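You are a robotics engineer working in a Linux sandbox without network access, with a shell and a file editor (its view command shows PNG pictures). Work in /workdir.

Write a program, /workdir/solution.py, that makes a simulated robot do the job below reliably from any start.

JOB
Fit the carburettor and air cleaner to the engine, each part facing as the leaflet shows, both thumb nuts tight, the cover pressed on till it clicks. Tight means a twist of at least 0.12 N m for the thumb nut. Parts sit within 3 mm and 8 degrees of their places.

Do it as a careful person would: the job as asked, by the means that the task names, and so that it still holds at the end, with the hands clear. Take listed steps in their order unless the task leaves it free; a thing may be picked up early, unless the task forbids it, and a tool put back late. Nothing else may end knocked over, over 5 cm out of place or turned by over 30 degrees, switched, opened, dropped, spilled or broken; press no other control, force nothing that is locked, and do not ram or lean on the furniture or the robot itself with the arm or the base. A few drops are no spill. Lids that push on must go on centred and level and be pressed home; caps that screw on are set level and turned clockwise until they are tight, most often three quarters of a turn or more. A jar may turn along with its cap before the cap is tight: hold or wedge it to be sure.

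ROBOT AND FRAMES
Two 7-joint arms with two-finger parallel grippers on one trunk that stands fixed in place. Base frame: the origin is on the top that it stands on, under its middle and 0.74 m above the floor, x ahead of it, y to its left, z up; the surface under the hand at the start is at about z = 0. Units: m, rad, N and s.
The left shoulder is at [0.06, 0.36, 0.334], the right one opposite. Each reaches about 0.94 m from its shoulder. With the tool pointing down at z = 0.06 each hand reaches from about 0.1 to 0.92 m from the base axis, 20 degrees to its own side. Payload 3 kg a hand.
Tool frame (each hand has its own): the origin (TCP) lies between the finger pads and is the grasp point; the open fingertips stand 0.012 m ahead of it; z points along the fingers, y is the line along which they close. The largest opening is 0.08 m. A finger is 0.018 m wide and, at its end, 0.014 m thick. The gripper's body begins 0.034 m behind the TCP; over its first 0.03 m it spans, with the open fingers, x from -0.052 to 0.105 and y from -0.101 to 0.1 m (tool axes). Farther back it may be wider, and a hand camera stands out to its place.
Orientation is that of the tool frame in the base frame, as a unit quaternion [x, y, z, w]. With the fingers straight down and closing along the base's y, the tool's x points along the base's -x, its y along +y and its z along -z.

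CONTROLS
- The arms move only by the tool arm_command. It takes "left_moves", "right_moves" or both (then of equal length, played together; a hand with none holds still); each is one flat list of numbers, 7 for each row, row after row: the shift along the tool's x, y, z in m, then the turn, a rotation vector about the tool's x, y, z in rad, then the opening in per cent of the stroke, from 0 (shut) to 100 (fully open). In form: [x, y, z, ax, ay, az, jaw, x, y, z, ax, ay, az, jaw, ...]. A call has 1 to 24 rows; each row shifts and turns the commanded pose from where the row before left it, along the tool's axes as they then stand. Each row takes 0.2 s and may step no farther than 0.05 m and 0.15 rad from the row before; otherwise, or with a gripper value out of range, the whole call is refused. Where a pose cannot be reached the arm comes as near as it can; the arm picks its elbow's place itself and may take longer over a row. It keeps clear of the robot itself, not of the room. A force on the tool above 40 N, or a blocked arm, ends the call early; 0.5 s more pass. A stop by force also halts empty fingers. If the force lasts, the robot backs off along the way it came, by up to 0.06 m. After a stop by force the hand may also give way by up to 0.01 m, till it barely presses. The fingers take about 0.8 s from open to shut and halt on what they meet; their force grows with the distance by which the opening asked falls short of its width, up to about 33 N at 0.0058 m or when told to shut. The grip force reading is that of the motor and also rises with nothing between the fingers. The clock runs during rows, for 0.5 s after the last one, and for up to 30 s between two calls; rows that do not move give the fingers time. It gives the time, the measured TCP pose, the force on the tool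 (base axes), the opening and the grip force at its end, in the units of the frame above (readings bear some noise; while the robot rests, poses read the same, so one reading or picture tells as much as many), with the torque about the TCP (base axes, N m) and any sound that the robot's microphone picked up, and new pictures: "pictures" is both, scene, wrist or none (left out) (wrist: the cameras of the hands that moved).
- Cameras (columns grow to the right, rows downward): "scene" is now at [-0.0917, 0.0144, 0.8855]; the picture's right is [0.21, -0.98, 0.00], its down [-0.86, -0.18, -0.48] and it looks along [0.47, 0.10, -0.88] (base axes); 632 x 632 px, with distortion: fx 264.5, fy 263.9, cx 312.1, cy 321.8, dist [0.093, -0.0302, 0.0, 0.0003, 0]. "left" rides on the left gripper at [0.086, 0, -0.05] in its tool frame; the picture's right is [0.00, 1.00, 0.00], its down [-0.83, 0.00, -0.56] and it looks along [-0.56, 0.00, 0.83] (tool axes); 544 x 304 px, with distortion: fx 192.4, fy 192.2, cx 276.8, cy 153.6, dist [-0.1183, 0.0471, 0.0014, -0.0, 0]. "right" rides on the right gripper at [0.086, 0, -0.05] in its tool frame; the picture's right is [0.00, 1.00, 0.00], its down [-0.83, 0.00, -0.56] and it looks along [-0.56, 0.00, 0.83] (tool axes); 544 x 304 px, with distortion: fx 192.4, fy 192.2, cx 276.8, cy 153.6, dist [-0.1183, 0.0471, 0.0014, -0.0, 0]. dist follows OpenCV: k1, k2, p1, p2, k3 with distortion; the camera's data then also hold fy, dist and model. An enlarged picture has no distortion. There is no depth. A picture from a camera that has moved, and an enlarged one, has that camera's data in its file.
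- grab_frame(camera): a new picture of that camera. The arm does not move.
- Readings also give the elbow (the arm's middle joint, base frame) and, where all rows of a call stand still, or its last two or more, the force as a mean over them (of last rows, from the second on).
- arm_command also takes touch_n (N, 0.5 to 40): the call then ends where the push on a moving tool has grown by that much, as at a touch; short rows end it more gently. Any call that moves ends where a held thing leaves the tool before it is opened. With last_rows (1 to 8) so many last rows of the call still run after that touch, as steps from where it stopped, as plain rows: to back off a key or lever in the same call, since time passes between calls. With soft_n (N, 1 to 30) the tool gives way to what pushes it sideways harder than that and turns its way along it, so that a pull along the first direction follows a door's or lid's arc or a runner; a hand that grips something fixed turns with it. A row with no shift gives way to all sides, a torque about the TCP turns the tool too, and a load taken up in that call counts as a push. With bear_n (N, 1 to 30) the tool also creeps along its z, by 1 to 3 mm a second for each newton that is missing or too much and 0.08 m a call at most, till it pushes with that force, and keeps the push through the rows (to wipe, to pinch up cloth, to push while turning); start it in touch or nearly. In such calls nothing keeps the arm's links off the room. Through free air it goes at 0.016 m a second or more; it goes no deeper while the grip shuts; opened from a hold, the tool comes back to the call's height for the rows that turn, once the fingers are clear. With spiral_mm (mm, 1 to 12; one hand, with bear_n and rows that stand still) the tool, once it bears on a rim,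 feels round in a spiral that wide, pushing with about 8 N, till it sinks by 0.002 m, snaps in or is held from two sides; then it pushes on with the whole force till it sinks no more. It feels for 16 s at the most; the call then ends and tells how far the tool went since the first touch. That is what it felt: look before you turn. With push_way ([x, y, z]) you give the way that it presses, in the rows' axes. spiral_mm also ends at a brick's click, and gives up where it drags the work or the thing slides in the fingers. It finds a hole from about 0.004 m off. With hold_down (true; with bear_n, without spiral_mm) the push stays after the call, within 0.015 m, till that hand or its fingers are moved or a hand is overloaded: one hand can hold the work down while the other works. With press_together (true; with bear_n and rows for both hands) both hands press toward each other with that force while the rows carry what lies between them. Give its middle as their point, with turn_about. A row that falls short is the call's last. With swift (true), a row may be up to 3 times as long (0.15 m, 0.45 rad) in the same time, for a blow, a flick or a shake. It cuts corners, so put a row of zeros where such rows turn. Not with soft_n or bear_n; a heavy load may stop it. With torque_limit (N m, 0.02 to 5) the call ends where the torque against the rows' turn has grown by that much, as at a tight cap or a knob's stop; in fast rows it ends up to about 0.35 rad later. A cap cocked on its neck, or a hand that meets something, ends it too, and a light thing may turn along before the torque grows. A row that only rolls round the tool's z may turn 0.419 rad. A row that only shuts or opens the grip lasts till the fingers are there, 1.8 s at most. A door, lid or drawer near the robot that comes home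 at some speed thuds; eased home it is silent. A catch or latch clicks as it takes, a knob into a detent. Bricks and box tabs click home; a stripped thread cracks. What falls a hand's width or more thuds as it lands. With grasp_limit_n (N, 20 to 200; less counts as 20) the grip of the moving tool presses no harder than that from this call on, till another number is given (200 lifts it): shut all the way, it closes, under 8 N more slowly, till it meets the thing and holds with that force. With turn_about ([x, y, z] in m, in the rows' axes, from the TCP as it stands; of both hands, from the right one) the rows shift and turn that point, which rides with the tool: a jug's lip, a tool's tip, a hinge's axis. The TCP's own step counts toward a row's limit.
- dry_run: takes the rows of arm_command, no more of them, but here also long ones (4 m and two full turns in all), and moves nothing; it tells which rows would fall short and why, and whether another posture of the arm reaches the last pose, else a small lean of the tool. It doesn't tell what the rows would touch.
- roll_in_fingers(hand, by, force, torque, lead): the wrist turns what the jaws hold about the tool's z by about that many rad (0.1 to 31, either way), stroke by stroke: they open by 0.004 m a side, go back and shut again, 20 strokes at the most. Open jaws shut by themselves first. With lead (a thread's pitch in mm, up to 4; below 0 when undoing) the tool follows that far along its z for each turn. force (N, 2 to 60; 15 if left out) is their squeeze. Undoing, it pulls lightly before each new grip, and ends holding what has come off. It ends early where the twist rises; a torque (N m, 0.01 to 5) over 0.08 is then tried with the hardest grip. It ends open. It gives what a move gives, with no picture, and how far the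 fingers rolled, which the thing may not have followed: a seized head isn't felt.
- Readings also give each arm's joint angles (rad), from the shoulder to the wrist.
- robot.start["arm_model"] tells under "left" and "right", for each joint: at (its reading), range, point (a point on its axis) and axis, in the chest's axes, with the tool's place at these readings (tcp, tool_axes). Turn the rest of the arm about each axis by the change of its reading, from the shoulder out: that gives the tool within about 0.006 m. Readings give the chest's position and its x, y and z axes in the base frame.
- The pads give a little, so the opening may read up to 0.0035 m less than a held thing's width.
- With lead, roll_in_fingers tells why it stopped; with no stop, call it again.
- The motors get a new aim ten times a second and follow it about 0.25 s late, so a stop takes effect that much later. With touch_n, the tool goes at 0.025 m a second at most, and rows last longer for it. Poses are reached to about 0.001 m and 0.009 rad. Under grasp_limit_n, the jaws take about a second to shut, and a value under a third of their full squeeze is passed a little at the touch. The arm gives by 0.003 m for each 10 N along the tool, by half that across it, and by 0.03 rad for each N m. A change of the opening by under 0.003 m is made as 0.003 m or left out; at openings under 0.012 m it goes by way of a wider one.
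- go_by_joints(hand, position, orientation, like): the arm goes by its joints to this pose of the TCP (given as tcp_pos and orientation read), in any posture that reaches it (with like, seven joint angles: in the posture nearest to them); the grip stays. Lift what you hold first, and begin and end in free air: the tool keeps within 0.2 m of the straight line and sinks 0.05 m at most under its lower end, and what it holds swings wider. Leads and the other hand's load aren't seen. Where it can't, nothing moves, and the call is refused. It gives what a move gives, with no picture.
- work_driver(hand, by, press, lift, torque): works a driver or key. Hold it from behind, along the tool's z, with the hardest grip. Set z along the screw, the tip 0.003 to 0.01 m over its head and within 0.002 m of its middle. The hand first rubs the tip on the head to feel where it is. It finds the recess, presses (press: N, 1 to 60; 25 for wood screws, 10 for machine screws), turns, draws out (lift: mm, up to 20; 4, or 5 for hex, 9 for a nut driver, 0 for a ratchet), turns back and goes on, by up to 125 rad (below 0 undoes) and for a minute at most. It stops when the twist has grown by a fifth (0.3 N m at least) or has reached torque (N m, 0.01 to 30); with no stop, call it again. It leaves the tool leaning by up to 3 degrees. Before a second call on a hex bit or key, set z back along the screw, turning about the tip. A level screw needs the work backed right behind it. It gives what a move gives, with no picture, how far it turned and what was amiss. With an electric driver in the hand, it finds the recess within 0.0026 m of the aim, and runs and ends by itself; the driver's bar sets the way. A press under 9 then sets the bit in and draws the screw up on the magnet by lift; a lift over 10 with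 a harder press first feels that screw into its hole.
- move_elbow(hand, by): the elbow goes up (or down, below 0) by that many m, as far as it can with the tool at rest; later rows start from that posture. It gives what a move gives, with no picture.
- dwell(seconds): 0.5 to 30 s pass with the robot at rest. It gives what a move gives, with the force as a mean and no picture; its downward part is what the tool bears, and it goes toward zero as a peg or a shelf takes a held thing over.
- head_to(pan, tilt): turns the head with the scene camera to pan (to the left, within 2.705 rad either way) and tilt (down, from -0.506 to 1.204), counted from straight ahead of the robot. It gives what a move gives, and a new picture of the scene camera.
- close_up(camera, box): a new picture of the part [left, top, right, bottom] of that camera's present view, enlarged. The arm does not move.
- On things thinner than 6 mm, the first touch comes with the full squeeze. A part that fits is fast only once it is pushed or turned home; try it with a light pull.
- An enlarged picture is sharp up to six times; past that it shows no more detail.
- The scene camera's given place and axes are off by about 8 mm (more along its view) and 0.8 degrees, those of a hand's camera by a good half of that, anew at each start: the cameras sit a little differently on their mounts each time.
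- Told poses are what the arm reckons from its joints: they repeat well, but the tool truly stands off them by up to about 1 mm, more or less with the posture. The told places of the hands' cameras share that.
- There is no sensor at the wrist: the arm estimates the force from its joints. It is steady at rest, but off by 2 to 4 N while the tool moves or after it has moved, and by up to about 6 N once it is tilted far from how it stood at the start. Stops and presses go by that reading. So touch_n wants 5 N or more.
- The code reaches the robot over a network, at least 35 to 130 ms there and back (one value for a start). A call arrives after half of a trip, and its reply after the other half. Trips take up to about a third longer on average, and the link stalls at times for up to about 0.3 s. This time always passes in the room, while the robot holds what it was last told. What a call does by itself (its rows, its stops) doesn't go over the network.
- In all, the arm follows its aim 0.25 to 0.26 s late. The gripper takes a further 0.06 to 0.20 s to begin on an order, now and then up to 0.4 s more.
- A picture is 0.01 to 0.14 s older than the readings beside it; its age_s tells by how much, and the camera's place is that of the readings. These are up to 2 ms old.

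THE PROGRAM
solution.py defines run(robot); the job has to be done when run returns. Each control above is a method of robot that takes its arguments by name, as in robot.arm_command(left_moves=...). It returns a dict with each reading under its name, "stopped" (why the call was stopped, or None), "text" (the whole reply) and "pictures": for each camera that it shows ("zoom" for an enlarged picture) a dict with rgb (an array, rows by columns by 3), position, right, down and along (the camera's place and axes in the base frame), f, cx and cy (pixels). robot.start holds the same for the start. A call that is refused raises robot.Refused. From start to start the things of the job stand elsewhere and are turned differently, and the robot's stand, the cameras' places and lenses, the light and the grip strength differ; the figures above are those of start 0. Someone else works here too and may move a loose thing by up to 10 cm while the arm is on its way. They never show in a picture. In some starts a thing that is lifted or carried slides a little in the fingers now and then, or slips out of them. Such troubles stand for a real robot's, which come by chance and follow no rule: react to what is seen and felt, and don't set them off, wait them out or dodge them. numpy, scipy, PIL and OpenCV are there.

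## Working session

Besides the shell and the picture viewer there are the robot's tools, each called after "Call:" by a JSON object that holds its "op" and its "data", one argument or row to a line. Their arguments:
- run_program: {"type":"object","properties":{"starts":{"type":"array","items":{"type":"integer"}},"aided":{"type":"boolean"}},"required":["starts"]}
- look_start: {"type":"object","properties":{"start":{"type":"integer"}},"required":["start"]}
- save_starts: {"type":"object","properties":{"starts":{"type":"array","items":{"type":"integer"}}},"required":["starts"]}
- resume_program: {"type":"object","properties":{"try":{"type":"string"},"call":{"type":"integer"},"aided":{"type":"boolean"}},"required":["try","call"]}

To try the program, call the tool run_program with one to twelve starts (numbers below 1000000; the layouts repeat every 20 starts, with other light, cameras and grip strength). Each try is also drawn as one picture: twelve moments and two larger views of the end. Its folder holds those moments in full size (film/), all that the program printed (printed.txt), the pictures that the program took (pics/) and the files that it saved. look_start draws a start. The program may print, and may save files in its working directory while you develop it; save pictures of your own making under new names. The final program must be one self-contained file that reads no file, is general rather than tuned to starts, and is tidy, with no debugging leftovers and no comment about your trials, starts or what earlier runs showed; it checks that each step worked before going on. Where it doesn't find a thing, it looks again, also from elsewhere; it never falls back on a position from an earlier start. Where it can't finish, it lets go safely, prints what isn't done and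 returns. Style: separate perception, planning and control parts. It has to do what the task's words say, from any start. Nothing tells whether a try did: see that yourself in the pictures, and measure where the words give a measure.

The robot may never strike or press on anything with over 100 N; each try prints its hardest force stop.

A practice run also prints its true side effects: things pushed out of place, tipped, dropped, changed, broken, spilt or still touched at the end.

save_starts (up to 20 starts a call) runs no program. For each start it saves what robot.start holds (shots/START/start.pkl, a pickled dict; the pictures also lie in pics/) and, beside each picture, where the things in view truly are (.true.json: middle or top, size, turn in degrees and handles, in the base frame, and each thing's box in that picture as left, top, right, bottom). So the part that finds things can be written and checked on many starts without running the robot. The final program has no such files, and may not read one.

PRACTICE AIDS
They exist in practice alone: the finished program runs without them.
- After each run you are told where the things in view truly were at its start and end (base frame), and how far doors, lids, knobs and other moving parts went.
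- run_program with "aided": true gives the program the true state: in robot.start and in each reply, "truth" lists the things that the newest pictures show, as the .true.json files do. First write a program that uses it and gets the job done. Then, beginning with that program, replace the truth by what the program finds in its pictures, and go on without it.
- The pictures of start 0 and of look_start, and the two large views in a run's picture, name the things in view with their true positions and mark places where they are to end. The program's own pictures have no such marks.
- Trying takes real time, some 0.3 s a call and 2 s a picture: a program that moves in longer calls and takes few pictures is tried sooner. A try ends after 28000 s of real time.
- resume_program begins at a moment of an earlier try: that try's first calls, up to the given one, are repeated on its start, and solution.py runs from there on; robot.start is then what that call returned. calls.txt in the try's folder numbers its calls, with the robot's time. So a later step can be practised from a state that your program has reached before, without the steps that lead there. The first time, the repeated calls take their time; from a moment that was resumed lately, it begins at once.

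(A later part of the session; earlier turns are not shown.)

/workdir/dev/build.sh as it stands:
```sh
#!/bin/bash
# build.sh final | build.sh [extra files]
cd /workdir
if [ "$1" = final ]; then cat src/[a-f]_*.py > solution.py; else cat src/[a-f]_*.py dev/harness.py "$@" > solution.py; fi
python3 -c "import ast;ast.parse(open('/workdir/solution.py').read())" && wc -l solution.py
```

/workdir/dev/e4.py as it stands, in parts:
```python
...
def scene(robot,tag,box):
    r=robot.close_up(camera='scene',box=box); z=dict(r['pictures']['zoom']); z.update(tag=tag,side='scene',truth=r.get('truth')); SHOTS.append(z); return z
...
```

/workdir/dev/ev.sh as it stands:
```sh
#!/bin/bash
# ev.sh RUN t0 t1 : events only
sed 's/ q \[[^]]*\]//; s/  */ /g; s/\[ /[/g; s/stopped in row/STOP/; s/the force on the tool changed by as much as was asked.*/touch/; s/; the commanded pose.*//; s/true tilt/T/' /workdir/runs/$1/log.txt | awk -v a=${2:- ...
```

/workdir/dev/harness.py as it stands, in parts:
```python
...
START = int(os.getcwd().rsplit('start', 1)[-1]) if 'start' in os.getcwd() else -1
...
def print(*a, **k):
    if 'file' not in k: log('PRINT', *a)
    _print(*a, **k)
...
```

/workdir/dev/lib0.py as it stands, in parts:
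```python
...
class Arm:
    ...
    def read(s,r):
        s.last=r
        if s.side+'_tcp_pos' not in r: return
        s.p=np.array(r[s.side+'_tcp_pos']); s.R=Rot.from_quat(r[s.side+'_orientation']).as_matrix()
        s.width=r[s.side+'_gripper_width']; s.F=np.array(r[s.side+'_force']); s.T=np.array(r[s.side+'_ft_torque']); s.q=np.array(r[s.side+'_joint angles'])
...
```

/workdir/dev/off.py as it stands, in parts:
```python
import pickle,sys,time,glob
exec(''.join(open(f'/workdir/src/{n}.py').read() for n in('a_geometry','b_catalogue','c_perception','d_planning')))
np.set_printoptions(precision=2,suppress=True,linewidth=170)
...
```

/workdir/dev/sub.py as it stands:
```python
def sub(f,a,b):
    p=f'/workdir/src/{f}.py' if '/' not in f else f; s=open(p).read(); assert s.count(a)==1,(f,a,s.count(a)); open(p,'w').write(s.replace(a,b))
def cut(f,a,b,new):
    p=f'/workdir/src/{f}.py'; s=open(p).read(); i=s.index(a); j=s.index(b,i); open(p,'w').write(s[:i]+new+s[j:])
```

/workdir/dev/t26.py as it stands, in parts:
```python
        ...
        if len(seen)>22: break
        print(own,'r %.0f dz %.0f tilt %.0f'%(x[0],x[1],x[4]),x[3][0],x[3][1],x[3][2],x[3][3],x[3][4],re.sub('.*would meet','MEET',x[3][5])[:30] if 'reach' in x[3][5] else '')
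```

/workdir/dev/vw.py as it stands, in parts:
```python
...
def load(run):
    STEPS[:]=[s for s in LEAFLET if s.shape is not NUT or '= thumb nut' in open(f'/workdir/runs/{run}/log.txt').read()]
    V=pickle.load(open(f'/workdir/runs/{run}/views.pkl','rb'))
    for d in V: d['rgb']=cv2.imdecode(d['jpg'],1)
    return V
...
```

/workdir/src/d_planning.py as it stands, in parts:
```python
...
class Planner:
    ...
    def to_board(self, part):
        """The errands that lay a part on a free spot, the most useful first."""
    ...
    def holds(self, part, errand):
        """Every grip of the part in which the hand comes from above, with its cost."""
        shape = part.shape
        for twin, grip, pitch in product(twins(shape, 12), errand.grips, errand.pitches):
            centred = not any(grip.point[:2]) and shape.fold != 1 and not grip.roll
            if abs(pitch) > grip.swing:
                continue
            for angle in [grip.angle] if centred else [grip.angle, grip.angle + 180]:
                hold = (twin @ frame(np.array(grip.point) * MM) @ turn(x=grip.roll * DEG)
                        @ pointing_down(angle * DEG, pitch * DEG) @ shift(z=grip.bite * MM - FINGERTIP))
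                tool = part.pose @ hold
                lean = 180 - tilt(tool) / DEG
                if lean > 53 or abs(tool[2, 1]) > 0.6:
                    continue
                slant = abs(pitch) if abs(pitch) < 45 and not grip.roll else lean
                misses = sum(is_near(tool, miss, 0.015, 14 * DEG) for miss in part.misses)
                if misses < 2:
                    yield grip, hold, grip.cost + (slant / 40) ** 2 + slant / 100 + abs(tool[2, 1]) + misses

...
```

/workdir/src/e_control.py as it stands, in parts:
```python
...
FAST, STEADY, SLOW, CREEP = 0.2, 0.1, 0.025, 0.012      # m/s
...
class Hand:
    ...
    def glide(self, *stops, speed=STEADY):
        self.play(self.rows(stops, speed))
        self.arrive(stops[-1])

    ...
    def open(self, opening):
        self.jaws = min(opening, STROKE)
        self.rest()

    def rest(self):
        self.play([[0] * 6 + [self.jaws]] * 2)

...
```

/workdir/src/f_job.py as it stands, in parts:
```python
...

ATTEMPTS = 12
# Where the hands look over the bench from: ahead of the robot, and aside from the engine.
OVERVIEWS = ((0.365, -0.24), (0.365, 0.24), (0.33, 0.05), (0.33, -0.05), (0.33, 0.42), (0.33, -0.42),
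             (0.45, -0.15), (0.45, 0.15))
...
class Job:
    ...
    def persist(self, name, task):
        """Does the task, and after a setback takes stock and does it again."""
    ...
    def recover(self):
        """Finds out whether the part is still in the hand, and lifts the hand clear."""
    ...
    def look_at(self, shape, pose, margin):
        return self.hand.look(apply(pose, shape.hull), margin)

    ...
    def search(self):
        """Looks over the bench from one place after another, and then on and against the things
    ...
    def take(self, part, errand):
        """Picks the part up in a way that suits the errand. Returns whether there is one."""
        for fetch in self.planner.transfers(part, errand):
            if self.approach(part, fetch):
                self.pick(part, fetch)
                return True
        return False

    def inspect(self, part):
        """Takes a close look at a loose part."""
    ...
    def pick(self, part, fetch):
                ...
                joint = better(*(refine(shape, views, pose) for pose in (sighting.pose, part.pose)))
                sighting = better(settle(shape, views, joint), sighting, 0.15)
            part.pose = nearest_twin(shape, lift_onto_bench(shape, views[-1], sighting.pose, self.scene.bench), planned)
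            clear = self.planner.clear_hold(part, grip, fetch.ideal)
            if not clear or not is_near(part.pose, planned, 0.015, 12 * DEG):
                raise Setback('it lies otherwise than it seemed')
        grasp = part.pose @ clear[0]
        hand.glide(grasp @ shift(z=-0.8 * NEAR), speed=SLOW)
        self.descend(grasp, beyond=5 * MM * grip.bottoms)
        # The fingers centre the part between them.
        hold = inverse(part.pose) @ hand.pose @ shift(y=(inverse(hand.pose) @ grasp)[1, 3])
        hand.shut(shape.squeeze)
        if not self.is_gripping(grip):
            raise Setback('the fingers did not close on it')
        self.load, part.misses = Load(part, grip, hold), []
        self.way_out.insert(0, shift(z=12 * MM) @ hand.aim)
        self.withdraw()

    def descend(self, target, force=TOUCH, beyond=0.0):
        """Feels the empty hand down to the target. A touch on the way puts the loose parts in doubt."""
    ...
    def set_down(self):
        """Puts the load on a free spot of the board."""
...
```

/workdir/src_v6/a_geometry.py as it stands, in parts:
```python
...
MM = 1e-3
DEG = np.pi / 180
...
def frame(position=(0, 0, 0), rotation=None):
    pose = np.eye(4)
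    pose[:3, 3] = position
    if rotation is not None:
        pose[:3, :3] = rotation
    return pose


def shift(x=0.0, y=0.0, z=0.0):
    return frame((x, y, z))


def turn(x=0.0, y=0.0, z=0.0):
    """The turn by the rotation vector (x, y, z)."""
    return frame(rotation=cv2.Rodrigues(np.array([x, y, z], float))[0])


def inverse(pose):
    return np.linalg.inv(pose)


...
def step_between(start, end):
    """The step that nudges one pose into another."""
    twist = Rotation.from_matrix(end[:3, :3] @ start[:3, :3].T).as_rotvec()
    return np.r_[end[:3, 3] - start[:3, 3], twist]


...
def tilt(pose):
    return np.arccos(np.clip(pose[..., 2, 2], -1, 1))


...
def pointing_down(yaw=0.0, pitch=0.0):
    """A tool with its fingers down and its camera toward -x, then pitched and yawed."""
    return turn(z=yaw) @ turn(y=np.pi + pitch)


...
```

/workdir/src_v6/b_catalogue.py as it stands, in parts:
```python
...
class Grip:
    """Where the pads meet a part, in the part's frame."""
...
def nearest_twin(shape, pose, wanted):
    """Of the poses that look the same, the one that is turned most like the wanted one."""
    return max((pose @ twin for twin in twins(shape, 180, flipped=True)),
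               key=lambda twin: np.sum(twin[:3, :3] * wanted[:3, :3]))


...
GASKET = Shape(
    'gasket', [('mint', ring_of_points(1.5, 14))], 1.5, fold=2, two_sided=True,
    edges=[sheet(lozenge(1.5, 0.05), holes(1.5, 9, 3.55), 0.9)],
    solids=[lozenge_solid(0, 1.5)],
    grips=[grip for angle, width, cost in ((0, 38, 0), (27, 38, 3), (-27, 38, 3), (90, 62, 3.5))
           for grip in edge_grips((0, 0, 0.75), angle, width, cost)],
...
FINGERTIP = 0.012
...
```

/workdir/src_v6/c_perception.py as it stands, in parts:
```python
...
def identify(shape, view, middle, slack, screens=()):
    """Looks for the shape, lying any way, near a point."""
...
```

```bash
cd /workdir && cat dev/t25.py; for s in 106 110 114; do G='DROP|inspect|seek.*baffle|PLAN baffle|pick track baffle' X=zzz dev/ev.sh 025_start$s 0 900 | awk '/DROP/{n=1} n' | head -7; done; G='DROP|inspect' dev/ev.sh 025_start108 | head -3;  G='DROP|cover' dev/ev.sh 025_start109 | awk '/DROP filter/{n=1} n' | head -12
```

```text
import sys
sys.argv, args = sys.argv[:1], sys.argv[1:]
__name__='x'
exec(open('/workdir/dev/t4.py').read())
rng=np.random.default_rng(int(args[0]))
for it in range(int(args[1])):
    n=int(rng.integers(19)); k=int(rng.choice([0,1,2,4,4,5,6,6,8,9,10]))
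    sc=scene_of(n); pl=Planner(pickle.load(open(f'shots/{n}/start.pkl','rb')),sc)
    for step,part in list(zip(LEAFLET,sc.parts))[:k]: part.pose=sc.seat(step); part.step=step
    part,step=sc.parts[k],LEAFLET[k]; sh=part.shape
    for _ in range(1000):
        x,y=rng.uniform(-.2,.2),rng.uniform(-.14,.14)
        R=turn(z=rng.uniform(0,6.28))@(ON_SIDE if sh is NUT and rng.random()<.8 else np.eye(4))
        p=sc.engine@shift(x,y,-.088+.0005-apply(R,sh.hull)[:,2].min())@R
        near=least_clearance([(ENGINE_BODY,sc.engine)],apply(p,sh.hull),.05)
        if least_clearance(sc.bodies(part)[1:],apply(p,sh.hull))>0.0005 and near<0.03: break
    else: continue
    part.pose=p; t0=time.time(); res='NONE'
    for kind,errand in enumerate([pl.to_engine(step)]+pl.to_board(part)):
        f=next(pl.transfers(part,errand),None)
        if f: res='kind %d ang %d roll %d'%(kind,f.grip.angle,f.grip.roll); break
    print('%-18s L%d at %4.0f %4.0f gap %2.0f yaw %4.0f tilt %3.0f %4.1fs'%(sh.name,n,x*1000,y*1000,near*1000,heading(inverse(sc.engine)@p)/DEG,tilt(p)/DEG,time.time()-t0),res,flush=True)
 127.6 DROP baffle plate [438.4 36.9 242. ]
 138.9 v47 seek identify baffle plate sup 0.30 col 0.14 [365.6 -336.1 16.2] tilt 154.4 yaw -2.8 ERR [-147.4 -348.1 16.4] T 158 yaw -137.0
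 138.9 v48 seek identify baffle plate sup 0.17 col 0.15 [255.6 -340.8 7.9] tilt 0.0 yaw -103.1 ERR [-257.4 -352.8 8.1] T 158 yaw -137.0
 145.1 v50 seek identify baffle plate sup 0.52 col 0.89 [476.7 394.4 12.8] tilt 153.3 yaw -106.8 ERR [-36.3 382.4 13. ] T 158 yaw -137.0
 145.1 v51 seek identify baffle plate sup 0.42 col 0.18 [260.9 429.8 18.3] tilt 171.7 yaw 178.5 ERR [-252.1 417.8 18.5] T 158 yaw -137.0
 145.1 v52 seek identify baffle plate sup 0.19 col 0.44 [285.6 73.4 16. ] tilt 26.8 yaw -91.9 ERR [-227.4 61.4 16.2] T 158 yaw -137.0
 145.1 v53 seek identify baffle plate sup 0.24 col 0.19 [410. 434.2 25.3] tilt 150.5 yaw -1.6 ERR [-103. 422.2 25.5] T 158 yaw -137.0
 137.3 DROP baffle plate [390.5 143. 242.7]
 148.9 v49 seek identify baffle plate sup 0.23 col 0.43 [291.6 -230.6 14.2] tilt 22.0 yaw 177.4 ERR [-202.4 -385.6 14.4] T 158 yaw -88.0
 148.9 v50 seek identify baffle plate sup 0.04 col 0.37 [322.3 -190.1 13. ] tilt 28.8 yaw -86.5 ERR [-171.7 -345.1 13.2] T 158 yaw -88.0
 155.3 v52 seek identify baffle plate sup 0.98 col 0.82 [496.4 156.9 20.9] tilt 159.1 yaw -87.5 ERR [2.4 1.9 21.1] T 158 yaw -88.0
 158.8 v53 inspect track baffle plate sup 0.87 col 0.82 [495.8 155.9 23.8] tilt 159.3 yaw -87.5 ERR [1.8 0.9 24. ] T 158 yaw -88.0
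 161.2 v54 inspect track baffle plate sup 0.88 col 0.79 [495.4 156.3 24. ] tilt 159.1 yaw -87.4 ERR [1.4 1.3 24.2] T 158 yaw -88.0
 163.5 v55 inspect track baffle plate sup 0.86 col 0.82 [495.3 156.4 24.2] tilt 159.1 yaw -87.4 ERR [1.3 1.4 24.4] T 158 yaw -88.0
 151.3 DROP baffle plate [422. 39.2 241.6]
 162.8 v53 seek identify baffle plate sup 0.21 col 0.29 [323.8 -287.6 21.1] tilt 8.1 yaw 155.5 ERR [-167.2 -334.6 21.3] T 158 yaw -98.0
 162.8 v54 seek identify baffle plate sup 0.31 col 0.19 [376.8 -328.8 19.9] tilt 9.2 yaw -178.4 ERR [-114.2 -375.8 20.1] T 158 yaw -98.0
 162.8 v55 seek identify baffle plate sup 0.31 col 0.16 [235.9 -300.3 25.8] tilt 0.0 yaw -129.4 ERR [-255.1 -347.3 26. ] T 158 yaw -98.0
 169.2 v57 seek identify baffle plate sup 0.39 col 0.10 [251.3 124. 7.3] tilt 6.3 yaw 88.6 ERR [-239.7 77. 7.5] T 158 yaw -98.0
 171.2 v59 seek identify baffle plate sup 0.92 col 0.83 [493.8 47.9 21.4] tilt 159.7 yaw -98.3 ERR [2.8 0.9 21.6] T 158 yaw -98.0
 179.8 v60 inspect track baffle plate sup 0.93 col 0.87 [494. 46.6 22.5] tilt 160.1 yaw -98.0 ERR [3. -0.4 22.7] T 158 yaw -98.0
 67.1 DROP gasket [358.3 47.9 241.7]
 81.5 v37 inspect track gasket sup 1.00 col 0.98 [284.2 41.7 11.1] tilt 0.0 yaw 122.3 ERR [0.2 -0.3 0.1] T 180 yaw -58.0
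 82.8 v38 inspect track gasket sup 1.00 col 0.98 [284.2 41.7 11. ] tilt 0.0 yaw 122.2 ERR [0.2 -0.3 0. ] T 180 yaw -58.0
 346.7 DROP filter cover [382.9 149.4 311.9]
 349.2 PRINT filter cover: (test) let go
 359.1 v99 seek identify filter cover sup 0.60 col 0.99 [478.8 316.6 37.6] tilt 0.0 yaw -18.9 ERR [5.8 1.6 -0.4] T 180 yaw -50.0
 359.1 PLAN filter cover left angle 0 relpitch 0 tilt 0 cost 0.19 [0.1 -0.3 -0. 2.5 -0. 1. -0.7]
 363.3 v100 pick track filter cover sup 0.59 col 0.87 [481.3 310.8 44.2] tilt 3.9 yaw -19.1 ERR [8.3 -4.2 6.2] T 180 yaw -50.0
 363.3 PRINT filter cover: it is no longer where it was
 376.4 v103 seek identify filter cover sup 0.63 col 0.99 [479.6 316.1 36.5] tilt 1.4 yaw -7.4 ERR [6.6 1.1 -1.5] T 180 yaw -50.0
 376.4 PLAN filter cover left angle 0 relpitch 0 tilt 1 cost 0.22 [0.1 -0.4 0. 2.5 0. 0.9 -1.1]
 381.0 v104 pick track filter cover sup 0.57 col 0.86 [469.5 302.6 43.4] tilt 1.6 yaw -7.0 ERR [-3.5 -12.4 5.4] T 180 yaw -50.0
 381.0 PRINT filter cover: it is no longer where it was
 394.1 v107 seek identify filter cover sup 0.61 col 1.00 [481. 316.9 34.1] tilt 31.6 yaw -9.3 ERR [8. 1.9 -3.9] T 180 yaw -50.0
 394.1 PLAN filter cover left angle 0 relpitch 22 tilt 11 cost 1.05 [0.3 -0.5 -0.1 2.7 -0.3 0.8 0.2]
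```

```bash
cd /workdir && python3 - <<'E'
exec(open('dev/sub.py').read())
sub('d_planning','''            for angle in [grip.angle] if centred else [grip.angle, grip.angle + 180]:
                hold = (twin @ frame(np.array(grip.point) * MM) @ turn(x=grip.roll * DEG)
                        @ pointing_down(angle * DEG, pitch * DEG) @ shift(z=grip.bite * MM - FINGERTIP))
''','''            # Fingers that stand pitched on a top meet the part with their lower corners alone.
            corner = 8 * MM * np.clip(pitch / 15, -1, 1) * grip.bottoms
            for angle in [grip.angle] if centred else [grip.angle, grip.angle + 180]:
                hold = (twin @ frame(np.array(grip.point) * MM) @ turn(x=grip.roll * DEG)
                        @ pointing_down(angle * DEG, pitch * DEG) @ shift(corner, 0, grip.bite * MM - FINGERTIP))
''')
sub('f_job','''        self.descend(grasp, beyond=5 * MM * grip.bottoms)
''','''        self.descend(grasp, beyond=5 * MM * grip.bottoms)
        if grip.bottoms and BEAR:
            hand.glide(shift(z=-BEAR) @ hand.aim, speed=CREEP)
''')
sub('f_job','''ATTEMPTS = 12
''','''ATTEMPTS = 12
BEAR = 1.5 * MM
''')
E
cat > dev/x10.py <<'E'
# experiment: pinching a sheet off the bare board
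BEAR = (0, 1.5 * MM, 3 * MM)[START % 3]
SHAPE = GASKET
VARIANTS = [(0, 22), (27, 22), (45, 0), (62, 0), (0, 45), (27, 37), (45, 22), (90, 30), (62, 30), (0, -22), (27, 12), (75, 0)]
def xrun(self):
    self.persist('engine', self.survey); self.search()
    part = [p for p in self.scene.parts if p.shape is SHAPE][0]
    self.take(part, self.planner.to_board(part)[0]); self.set_down(); self.inspect(part)
    for angle, pitch in VARIANTS:
        if part.pose is None: self.search()
        span = max(38, 44 * np.sin(angle * DEG) + 18)
        width = 62 if angle == 90 else 38
        grip = Grip((0, 0, 0.75), angle, width, bite=-0.75, bottoms=True, margin=(span - width) / 2 + 7)
        part.misses = []
        errand = replace(self.planner.to_board(part)[0], grips=[grip], pitches=(pitch,))
        try:
            ok = self.take(part, errand)
            if ok:
                self.hand.rest(); w = self.hand.opening
                pose = self.hand.pose @ inverse(self.load.hold)
                s = identify(SHAPE, self.look_at(SHAPE, pose, 0.012), pose[:3, 3], 0.012)
                print('RESULT', angle, pitch, 'held w %.1f' % (w * 1000), 'tilt %.0f' % (tilt(s.pose) / DEG), 'off', step_between(pose, nearest_twin(SHAPE, s.pose, pose)) * [1000, 1000, 1000, 57, 57, 57])
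                self.set_down()
            else: print('RESULT', angle, pitch, 'no way')
        except Setback as e:
            print('RESULT', angle, pitch, 'FAILED', str(e)[:40], 'w %.1f' % (self.hand.opening * 1000)); self.recover()
        if part.pose is not None: self.inspect(part)
Job.run = xrun
E
dev/build.sh dev/x10.py
```

```text
1967 solution.py
```

Call:
{"op": "run_program", "data": {
  "starts": [105,106,107],
  "aided": true
}}

```text
start 105: the program ran to its end; ended at 422 s after 300 calls; force stops 4, the hardest at 261 N; side effects: none; picture: runs/026_start105/film.png
truly, at the start (base frame, m): intake gasket middle [0.29, 0.075, 0.02], turned -90.0 degrees; insulator block middle [0.22, 0.06, 0.017], turned -25.0 degrees; baffle plate middle [0.299, 0.265, 0.031], turned -90.0 degrees; intake gasket middle [0.37, 0.075, 0.02], turned -90.0 degrees; new carburettor middle [0.38, 0.163, 0.027], turned 158.0 degrees; filter base middle [0.437, -0.295, 0.017], turned -90.0 degrees; pleated element middle [0.5, -0.462, 0.026], turned -45.0 degrees; pre-filter sleeve middle [0.288, -0.29, 0.025], turned -90.0 degrees; thumb nut middle [0.256, -0.016, 0.019], turned 81.0 degrees; thumb nut middle [0.207, -0.146, 0.009], turned -154.0 degrees; filter cover middle [0.255, -0.476, 0.036], turned 25.0 degrees; intake leaflet middle [0.644, -0.018, 0.133], turned -90.0 degrees; short engine middle [0.375, -0.095, 0.09], turned -90.0 degrees
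truly, at the end (base frame, m): intake gasket middle [0.373, -0.399, 0.011], turned 102.0 degrees; insulator block middle [0.219, 0.06, 0.017], turned -25.0 degrees; baffle plate middle [0.299, 0.265, 0.031], turned -90.0 degrees; intake gasket middle [0.37, 0.075, 0.02], turned -90.0 degrees; new carburettor middle [0.38, 0.163, 0.027], turned 158.0 degrees; filter base middle [0.437, -0.295, 0.017], turned -90.0 degrees; pleated element middle [0.5, -0.462, 0.026], turned -45.0 degrees; pre-filter sleeve middle [0.288, -0.29, 0.025], turned -90.0 degrees; thumb nut middle [0.256, -0.016, 0.019], turned 81.0 degrees; thumb nut middle [0.207, -0.146, 0.009], turned -154.0 degrees; filter cover middle [0.255, -0.477, 0.036], turned 25.0 degrees; short engine middle [0.375, -0.095, 0.09], turned -90.0 degrees; intake kit board middle [0.375, -0.1, 0.01], turned -90.0 degrees; towel middle [0.338, 0.454, 0.022], its own corners [[0.307, 0.536, 0.003], [0.23, 0.459, 0.008], [0.449, 0.398, 0.003], [0.395, 0.524, 0.021]], 25% lying open
RESULT 0 22 held w 36.8 tilt 0 off [ 0.3 -0.1 -0.3  0.1 -0.2  0. ]
RESULT 27 22 held w 37.2 tilt 0 off [ 0.8 -0.9 -0.3  0.1  0.1  4.3]
RESULT 45 0 held w 37.2 tilt 0 off [ 0.4 -0.  -0.1 -0.  -0.  20.3]
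RESULT 62 0 FAILED stopped in row 5 (left hand): the held t w 20.0
RESULT 0 45 no way
RESULT 27 37 FAILED stopped in row 4 (right hand): the held  w 22.6
RESULT 45 22 held w 37.2 tilt 0 off [-0.2  1.3 -1.1 -0.4 -0.3 23.2]
RESULT 90 30 FAILED the fingers did not close on it w 0.0
RESULT 62 30 FAILED the fingers did not close on it w 19.2
RESULT 0 -22 held w 36.8 tilt 0 off [ 2.1 -0.3  1.1 -0.1 -0.2  6. ]
RESULT 27 12 FAILED stopped in row 1 (right hand): the held  w 29.2
RESULT 75 0 FAILED the fingers did not close on it w 59.6
The carburettor and the air cleaner are fitted.

start 106: the program ran to its end; ended at 249 s after 202 calls; force stops 3, the hardest at 65 N; side effects: none; picture: runs/026_start106/film.png
truly, at the start (base frame, m): intake gasket middle [0.29, 0.225, 0.02], turned -90.0 degrees; insulator block middle [0.168, 0.203, 0.008], turned 176.0 degrees; baffle plate middle [0.299, 0.415, 0.031], turned -90.0 degrees; intake gasket middle [0.37, 0.225, 0.02], turned -90.0 degrees; new carburettor middle [0.46, 0.392, 0.027], turned -107.0 degrees; filter base middle [0.437, -0.145, 0.017], turned -90.0 degrees; pleated element middle [0.503, -0.282, 0.026], turned 12.0 degrees; pre-filter sleeve middle [0.288, -0.14, 0.025], turned -90.0 degrees; thumb nut middle [0.442, 0.271, 0.019], turned 10.0 degrees; thumb nut middle [0.18, 0.026, 0.009], turned 162.0 degrees; filter cover middle [0.27, -0.319, 0.038], turned -19.0 degrees; intake leaflet middle [0.652, 0.042, 0.133], turned -89.0 degrees; short engine middle [0.375, 0.055, 0.09], turned -90.0 degrees; intake kit board middle [0.375, 0.05, 0.01], turned -90.0 degrees
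truly, at the end (base frame, m): intake gasket middle [0.287, 0.223, 0.02], turned -84.0 degrees; insulator block middle [0.168, 0.203, 0.008], turned 176.0 degrees; baffle plate middle [0.299, 0.415, 0.031], turned -90.0 degrees; intake gasket middle [0.455, 0.191, 0.011], turned -85.0 degrees; new carburettor middle [0.461, 0.392, 0.027], turned -107.0 degrees; filter base middle [0.437, -0.145, 0.017], turned -90.0 degrees; pleated element middle [0.503, -0.282, 0.026], turned 12.0 degrees; pre-filter sleeve middle [0.288, -0.14, 0.025], turned -90.0 degrees; thumb nut middle [0.442, 0.27, 0.019], turned 10.0 degrees; thumb nut middle [0.18, 0.026, 0.009], turned 162.0 degrees; filter cover middle [0.27, -0.319, 0.038], turned -19.0 degrees; short engine middle [0.375, 0.055, 0.09], turned -90.0 degrees; intake kit board middle [0.375, 0.05, 0.01], turned -90.0 degrees; towel middle [0.338, 0.604, 0.022], its own corners [[0.307, 0.686, 0.003], [0.23, 0.609, 0.008], [0.449, 0.548, 0.003], [0.395, 0.674, 0.021]], 25% lying open
RESULT 0 22 held w 36.8 tilt 0 off [-0.2  0.7 -0.2  0.2  0.1  5.2]
RESULT 27 22 no way
RESULT 45 0 no way
RESULT 62 0 no way
RESULT 0 45 FAILED the fingers touched something on the way w 51.8
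RESULT 27 37 no way
RESULT 45 22 FAILED the fingers did not close on it w 51.7
RESULT 90 30 no way
RESULT 62 30 no way
RESULT 0 -22 FAILED the fingers did not close on it w 44.0
RESULT 27 12 FAILED the fingers did not close on it w 43.4
RESULT 75 0 FAILED the fingers did not close on it w 59.6
The carburettor and the air cleaner are fitted.

start 107: the program ran to its end; ended at 420 s after 307 calls; force stops 5, the hardest at 40 N; side effects: none; picture: runs/026_start107/film.png
truly, at the start (base frame, m): intake gasket middle [0.29, 0.125, 0.02], turned -90.0 degrees; insulator block middle [0.21, 0.156, 0.014], turned 140.0 degrees; baffle plate middle [0.299, 0.315, 0.031], turned -90.0 degrees; intake gasket middle [0.37, 0.125, 0.02], turned -90.0 degrees; new carburettor middle [0.395, 0.346, 0.027], turned 25.0 degrees; filter base middle [0.437, -0.245, 0.017], turned -90.0 degrees; pleated element middle [0.489, -0.398, 0.026], turned 141.0 degrees; pre-filter sleeve middle [0.288, -0.24, 0.025], turned -90.0 degrees; thumb nut middle [0.33, 0.222, 0.019], turned -81.0 degrees; thumb nut middle [0.26, -0.151, 0.019], turned 40.0 degrees; filter cover middle [0.299, -0.407, 0.038], turned 83.0 degrees; intake leaflet middle [0.646, -0.044, 0.133], turned -88.0 degrees
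truly, at the end (base frame, m): intake gasket middle [0.29, 0.125, 0.02], turned -90.0 degrees; insulator block middle [0.21, 0.156, 0.014], turned 140.0 degrees; baffle plate middle [0.299, 0.315, 0.031], turned -90.0 degrees; intake gasket middle [0.455, 0.171, 0.011], turned 16.0 degrees; new carburettor middle [0.395, 0.346, 0.027], turned 25.0 degrees; filter base middle [0.437, -0.245, 0.017], turned -90.0 degrees; pleated element middle [0.489, -0.398, 0.026], turned 141.0 degrees; pre-filter sleeve middle [0.288, -0.24, 0.025], turned -90.0 degrees; thumb nut middle [0.33, 0.222, 0.019], turned -81.0 degrees; thumb nut middle [0.26, -0.151, 0.019], turned 40.0 degrees; filter cover middle [0.299, -0.407, 0.038], turned 83.0 degrees; short engine middle [0.375, -0.045, 0.09], turned -90.0 degrees; intake kit board middle [0.375, -0.05, 0.01], turned -90.0 degrees; intake leaflet middle [0.646, -0.044, 0.133], turned -88.0 degrees; towel middle [0.338, 0.504, 0.022], its own corners [[0.307, 0.586, 0.003], [0.23, 0.509, 0.008], [0.449, 0.448, 0.003], [0.395, 0.574, 0.021]], 25% lying open
RESULT 0 22 FAILED the fingers did not close on it w 0.0
RESULT 27 22 held w 37.0 tilt 0 off [ 1.  -1.5 -0.3  0.1 -0.2  4.6]
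RESULT 45 0 held w 37.1 tilt 0 off [ 2.8 -2.1 -0.9  0.2 -0.2 19.9]
RESULT 62 0 held w 37.1 tilt 0 off [-3.9  0.8 -0.7 -0.   0.1 36.4]
RESULT 0 45 no way
RESULT 27 37 held w 37.0 tilt 0 off [-0.2  0.1 -1.1  0.2 -0.1  0.6]
RESULT 45 22 held w 37.0 tilt 0 off [-0.7  1.  -1.3  0.  -0.  21.9]
RESULT 90 30 FAILED the fingers did not close on it w 0.6
RESULT 62 30 FAILED stopped in row 1 (right hand): the held  w 25.5
RESULT 0 -22 held w 36.7 tilt 0 off [ 0.2 -0.2 -0.1  0.1 -0.4 -0.1]
RESULT 27 12 held w 37.0 tilt 0 off [-1.2 -0.3 -0.8 -0.  -0.   4.8]
RESULT 75 0 FAILED the fingers did not close on it w 38.4
The carburettor and the air cleaner are fitted.
```

```bash
cd /workdir && grep -n "hardest at 261" runs/026_start105/log.txt | head -1; n=$(grep -n "hardest at 261" runs/026_start105/log.txt | head -1 | cut -d: -f1); sed -n "$((n-16)),$((n+3))p" runs/026_start105/log.txt | sed 's/  */ /g' | cut -c1-260; echo; G='PLAN|PRINT|pick (settle)|inspect|touch_n.: 7|grasp_limit|force on' X=zzz W=150 dev/ev.sh 026_start106 40 250 | head -60
```

```text
263: 337.7 #241 l arm 2 {'grasp_limit_n': 20.0} p [440.4 203.5  26.9] F [ 0.1  1.1 -1.5] w 19.2 g 0 q [0.2 0.5 0.1 2.3 0.3 0.8 0.2] stops so far: 1, the hardest at 261 N | stopped in row 1 (left hand): the force on the tool passed its limit at 261 N (the readings are from after the stop); the commanded pose is now the measured one
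 319.7 #228 l arm 2 p [454.4 200.6 26.6] F [-0.2 -0.3 -0.5] w 8.0 g 0 q [0.2 0.5 0.1 2.3 0.4 0.8 0.4] 
 321.3 #229 l arm 5 p [490.6 216.8 95.5] F [ 0.8 0.4 -2. ] w 8.0 g 0 q [0.1 0.4 0.1 2.2 0.3 1. 0.4] 
 323.1 #230 l arm 6 p [490.7 216.7 300.3] F [ 1.8 -0.4 -2.1] w 8.0 g 0 q [0.1 0. 0.1 2.1 0.3 1.5 0.5] 
 324.7 #231 l go_ 0 p [427.8 211.3 262.4] F [ 2.2 -0.5 -0.2] w 8.0 g 0 q [ 0.3 -0.3 0.1 2.6 0. 1. -0. ] 
 324.7 v72 inspect track gasket sup 0.97 col 0.91 [442.1 203.1 9. ] tilt 0.0 yaw 128.1 ERR [ 1.1 -0.9 -2. ] true tilt 0 yaw -53.0
 324.7 PLAN gasket left angle 62 relpitch 30 tilt 30 cost 1.84 [0.2 0. 0. 2.1 0.2 1.5 0.4]
 326.9 #233 l go_ 0 p [480.8 210.6 300.4] F [-1.3 -0.7 -2.1] w 8.0 g 0 q [0.2 0. 0. 2.1 0.2 1.5 0.4] 
 328.9 #235 l arm 6 p [480.6 210.7 95.4] F [ 0.2 0.9 -0.5] w 71.2 g 0 q [0.2 0.4 0. 2.2 0.2 1. 0.3] 
 328.9 v73 pick track gasket sup 1.00 col 0.98 [441.1 203.9 10.7] tilt 0.0 yaw 127.4 ERR [ 0.1 -0.1 -0.3] true tilt 0 yaw -53.0
 331.8 #237 l arm 11 {'touch_n': 11.0} p [452.5 205. 48.1] F [ 0.7 1.2 -0.1] w 71.2 g 0 q [0.2 0.4 0.1 2.3 0.3 0.9 0.3] 
 331.8 v74 pick track gasket sup 1.00 col 0.98 [441. 203.9 10.7] tilt 0.0 yaw 127.5 ERR [-0. -0.1 -0.3] true tilt 0 yaw -53.0
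 331.8 v74 <genexpr> refine gasket sup 0.99 col 0.98 [441. 203.9 10.4] tilt 1.1 yaw 127.2 ERR [ 0. -0.1 -0.6] true tilt 0 yaw -53.0
 331.8 v74 <genexpr> refine gasket sup 0.99 col 0.98 [441. 203.9 10.4] tilt 1.1 yaw 127.2 ERR [ 0. -0.1 -0.6] true tilt 0 yaw -53.0
 331.8 v74 pick settle gasket sup 0.99 col 0.98 [441. 203.9 10.6] tilt 0.0 yaw 127.5 ERR [ 0. -0.1 -0.4] true tilt 0 yaw -53.0
 333.0 #239 l arm 2 p [449.5 204.8 42.6] F [ 0.5 2.1 -0.5] w 71.2 g 0 q [0.2 0.4 0.1 2.3 0.3 0.9 0.3] 
 334.9 #240 l arm 5 {'touch_n': 7.0} p [439.8 203.2 24.9] F [ 0.2 0.5 -1.9] w 71.2 g 0 q [0.2 0.5 0.1 2.3 0.3 0.8 0.2] stopped in row 5 (left hand): the force on the tool changed by as much as was asked; the commanded pose now lies on the row's line, as far al
 337.7 #241 l arm 2 {'grasp_limit_n': 20.0} p [440.4 203.5 26.9] F [ 0.1 1.1 -1.5] w 19.2 g 0 q [0.2 0.5 0.1 2.3 0.3 0.8 0.2] stops so far: 1, the hardest at 261 N | stopped in row 1 (left hand): the force on the tool passed its limit at 261 N (the readings ar
 337.7 PRINT RESULT 62 30 FAILED the fingers did not close on it w 19.2
 339.3 #242 l arm 2 p [440.1 203.5 26.6] F [ 0.2 0. -1.4] w 26.8 g 0 q [0.2 0.5 0.1 2.3 0.3 0.8 0.3] stops so far: 1, the hardest at 261 N
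 340.9 #243 l arm 5 p [480.4 210.7 94.9] F [ 0.5 -0.2 -2.7] w 26.8 g 0 q [0.2 0.4 0. 2.2 0.2 1. 0.3] stops so far: 1, the hardest at 261 N

 45.3 PLAN gasket left angle 0 relpitch 0 tilt 0 cost 1.17 [0.4 -0.6 0. 2.7 0. 1. -1.2]
 54.7 v33 pick settle gasket sup 1.00 col 0.98 [370.9 224.8 20. ] tilt 0.8 yaw 90.2 ERR [0.9 -0.2 0. ] T 0 yaw -90.0
 57.2 #56 l arm 5 {'touch_n': 7.0} p [371.2 224.4 27.4] F [1.2 2.7 -0.7] w 54.0 g 0 
 59.2 #57 l arm 2 {'grasp_limit_n': 20.0} p [370.7 224.9 27.4] F [2.4 1.5 0.9] w 36.8 g 18 
 69.5 #63 l arm 6 {'touch_n': 7.0} p [375.5 -249.6 22.8] F [3.6 3.6 -0.2] w 36.8 g 17 STOP 6 (left hand): touch
 80.3 v34 inspect track gasket sup 1.00 col 0.98 [375.1 -249.3 10.1] tilt 0.0 yaw 90.0 ERR [0.1 -0.3 -0.9] T 0 yaw -90.0
 80.3 PLAN gasket right angle 0 relpitch 22 tilt 22 cost 1.45 [0.6 -0.5 -0.1 2.6 -0.4 1.2 -0.8]
 87.1 v36 pick settle gasket sup 1.00 col 0.98 [374.7 -248.5 10.1] tilt 0.0 yaw 89.8 ERR [-0.3 0.5 -0.9] T 0 yaw -90.0
 89.9 #77 r arm 5 {'touch_n': 7.0} p [375. -250.9 24.8] F [0. 0.2 0.1] w 51.9 g 0 stops so far: 1, the hardest at 40 N | STOP 5 (right hand): the forc
 92.5 #79 r arm 2 {'grasp_limit_n': 20.0} p [375.7 -251. 24.8] F [-0.3 0.3 4.3] w 36.8 g 18 stops so far: 1, the hardest at 40 N
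 96.5 PRINT RESULT 0 22 held w 36.8 tilt 0 off [-0.2 0.7 -0.2 0.2 0.1 5.2]
 104.9 #87 r arm 6 {'touch_n': 7.0} p [454.6 189.3 24.6] F [0.7 2.2 3.6] w 36.8 g 18 stops so far: 1, the hardest at 40 N
 115.8 v38 inspect track gasket sup 1.00 col 0.96 [455.5 191.1 11.2] tilt 0.0 yaw 95.3 ERR [0.5 0.1 0.2] T 0 yaw -85.0
 115.8 PRINT RESULT 27 22 no way
 116.7 v39 inspect track gasket sup 1.00 col 0.97 [455.3 190.9 11.4] tilt 0.0 yaw 95.4 ERR [0.3 -0.1 0.4] T 0 yaw -85.0
 116.7 PRINT RESULT 45 0 no way
 117.6 v40 inspect track gasket sup 1.00 col 0.97 [455.3 190.9 11.5] tilt 0.0 yaw 95.3 ERR [0.3 -0.1 0.5] T 0 yaw -85.0
 117.6 PRINT RESULT 62 0 no way
 118.8 v41 inspect track gasket sup 1.00 col 0.97 [455.2 191. 11.8] tilt 0.0 yaw 95.3 ERR [0.2 0. 0.8] T 0 yaw -85.0
 118.8 PLAN gasket left angle 0 relpitch 45 tilt 45 cost 3.11 [-0.1 -0.4 0.1 2.7 1. 1.1 1.1]
 126.3 v43 pick settle gasket sup 1.00 col 0.97 [455.3 191.6 10.8] tilt 0.0 yaw 95.3 ERR [0.3 0.6 -0.2] T 0 yaw -85.0
 128.9 #107 l arm 6 {'touch_n': 7.0} p [454.3 200.4 31.5] F [1.8 3.3 -0.3] w 51.8 g 0 stops so far: 1, the hardest at 40 N | STOP 5 (left hand): touch
 128.9 PRINT RESULT 0 45 FAILED the fingers touched something on the way w 51.8
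 145.3 PRINT RESULT 27 37 no way
 149.0 v63 inspect track gasket sup 0.99 col 0.96 [291.6 224.2 18.5] tilt 0.0 yaw 90.3 ERR [1.6 -0.8 -1.5] T 0 yaw -90.0
 149.0 PLAN gasket left angle 45 relpitch 22 tilt 22 cost 1.57 [0.6 -0.4 0. 2.5 -0.1 1.4 -0.2]
 155.4 v65 pick settle gasket sup 0.98 col 0.98 [290.8 224.6 19.6] tilt 0.0 yaw 90.2 ERR [0.8 -0.4 -0.4] T 0 yaw -90.0
 158.4 #142 l arm 6 {'touch_n': 7.0} p [288. 228.2 29.2] F [2.9 2.3 0.9] w 62.9 g 0 stops so far: 1, the hardest at 40 N
 160.9 #144 l arm 2 {'grasp_limit_n': 20.0} p [285.5 227.8 28. ] F [-7.2 -4.3 0.3] w 51.7 g 18 stops so far: 1, the hardest at 40 N
 160.9 PRINT RESULT 45 22 FAILED the fingers did not close on it w 51.7
 167.7 v66 inspect track gasket sup 0.99 col 0.96 [290.2 222.3 18.2] tilt 0.0 yaw 95.7 ERR [2.2 -0.7 -1.8] T 0 yaw -84.0
 167.7 PRINT RESULT 90 30 no way
 168.9 v67 inspect track gasket sup 1.00 col 0.96 [290. 223. 18.6] tilt 0.0 yaw 95.5 ERR [2. -0. -1.4] T 0 yaw -84.0
 168.9 PRINT RESULT 62 30 no way
 169.9 v68 inspect track gasket sup 1.00 col 0.96 [289.8 223. 18.6] tilt 0.0 yaw 95.4 ERR [1.8 -0. -1.4] T 0 yaw -84.0
 169.9 PLAN gasket right angle 0 relpitch 22 tilt 22 cost 2.76 [1. 0.6 0.3 1.3 -0.3 1.7 -3.5]
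 184.7 v70 pick settle gasket sup 0.95 col 0.97 [288.5 222.6 19.9] tilt 0.0 yaw 95.6 ERR [0.5 -0.4 -0.1] T 0 yaw -84.0
 187.4 #162 r arm 5 {'touch_n': 7.0} p [288.4 218.3 30.1] F [1.1 -0.6 0.6] w 51.8 g 0 stops so far: 1, the hardest at 40 N
 189.7 #164 r arm 2 {'grasp_limit_n': 20.0} p [289.4 218.4 28. ] F [1.3 -1. 0.8] w 44.0 g 19 stops so far: 1, the hardest at 40 N
 189.7 PRINT RESULT 0 -22 FAILED the fingers did not close on it w 44.0
 202.1 v71 inspect track gasket sup 0.99 col 0.96 [289.9 223.2 18.3] tilt 0.0 yaw 95.6 ERR [1.9 0.2 -1.7] T 0 yaw -84.0
 202.1 PLAN gasket left angle 27 relpitch 12 tilt 12 cost 1.79 [0.5 -0.5 0.1 2.6 -0. 1.2 -0.4]
 208.4 v73 pick settle gasket sup 0.98 col 0.98 [289.3 223.1 19.7] tilt 0.0 yaw 95.3 ERR [1.3 0.1 -0.3] T 0 yaw -84.0
 211.2 #178 l arm 5 {'touch_n': 7.0} p [287.8 226.1 32.4] F [1.9 2. 0.7] w 52.1 g 0 stops so far: 2, the hardest at 60 N | STOP 5 (left hand): the for
 213.4 #180 l arm 2 {'grasp_limit_n': 20.0} p [284.5 223.4 32.5] F [0.7 1.9 -0.8] w 43.4 g 0 stops so far: 3, the hardest at 65 N | STOP 1 (left hand)
 213.4 PRINT RESULT 27 12 FAILED the fingers did not close on it w 43.4
 219.2 v74 inspect track gasket sup 1.00 col 0.96 [288.4 222.2 18.4] tilt 0.0 yaw 96.1 ERR [1.4 -0.8 -1.6] T 0 yaw -84.0
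 219.2 PLAN gasket right angle 75 relpitch 0 tilt 0 cost 1.49 [1. 0.3 0.1 1.8 -0. 1.1 -1.8]
 232.3 v76 pick settle gasket sup 0.99 col 0.97 [286.8 222.9 20.5] tilt 2.0 yaw 97.0 ERR [-0.2 -0.1 0.5] T 0 yaw -84.0
 234.8 #194 r arm 5 {'touch_n': 7.0} p [286.4 223.8 27.8] F [1.6 0.8 1.2] w 74.1 g 0 stops so far: 3, the hardest at 65 N
 237.3 #196 r arm 2 {'grasp_limit_n': 20.0} p [286.4 223.7 26.7] F [1.2 1. 0.8] w 59.6 g 18 stops so far: 3, the hardest at 65 N
 237.3 PRINT RESULT 75 0 FAILED the fingers did not close on it w 59.6
 248.7 v77 inspect track gasket sup 1.00 col 0.96 [288.9 223.1 18.3] tilt 0.0 yaw 96.4 ERR [1.9 0.1 -1.7] T 0 yaw -84.0
 248.7 PRINT The carburettor and the air cleaner are fitted.
```

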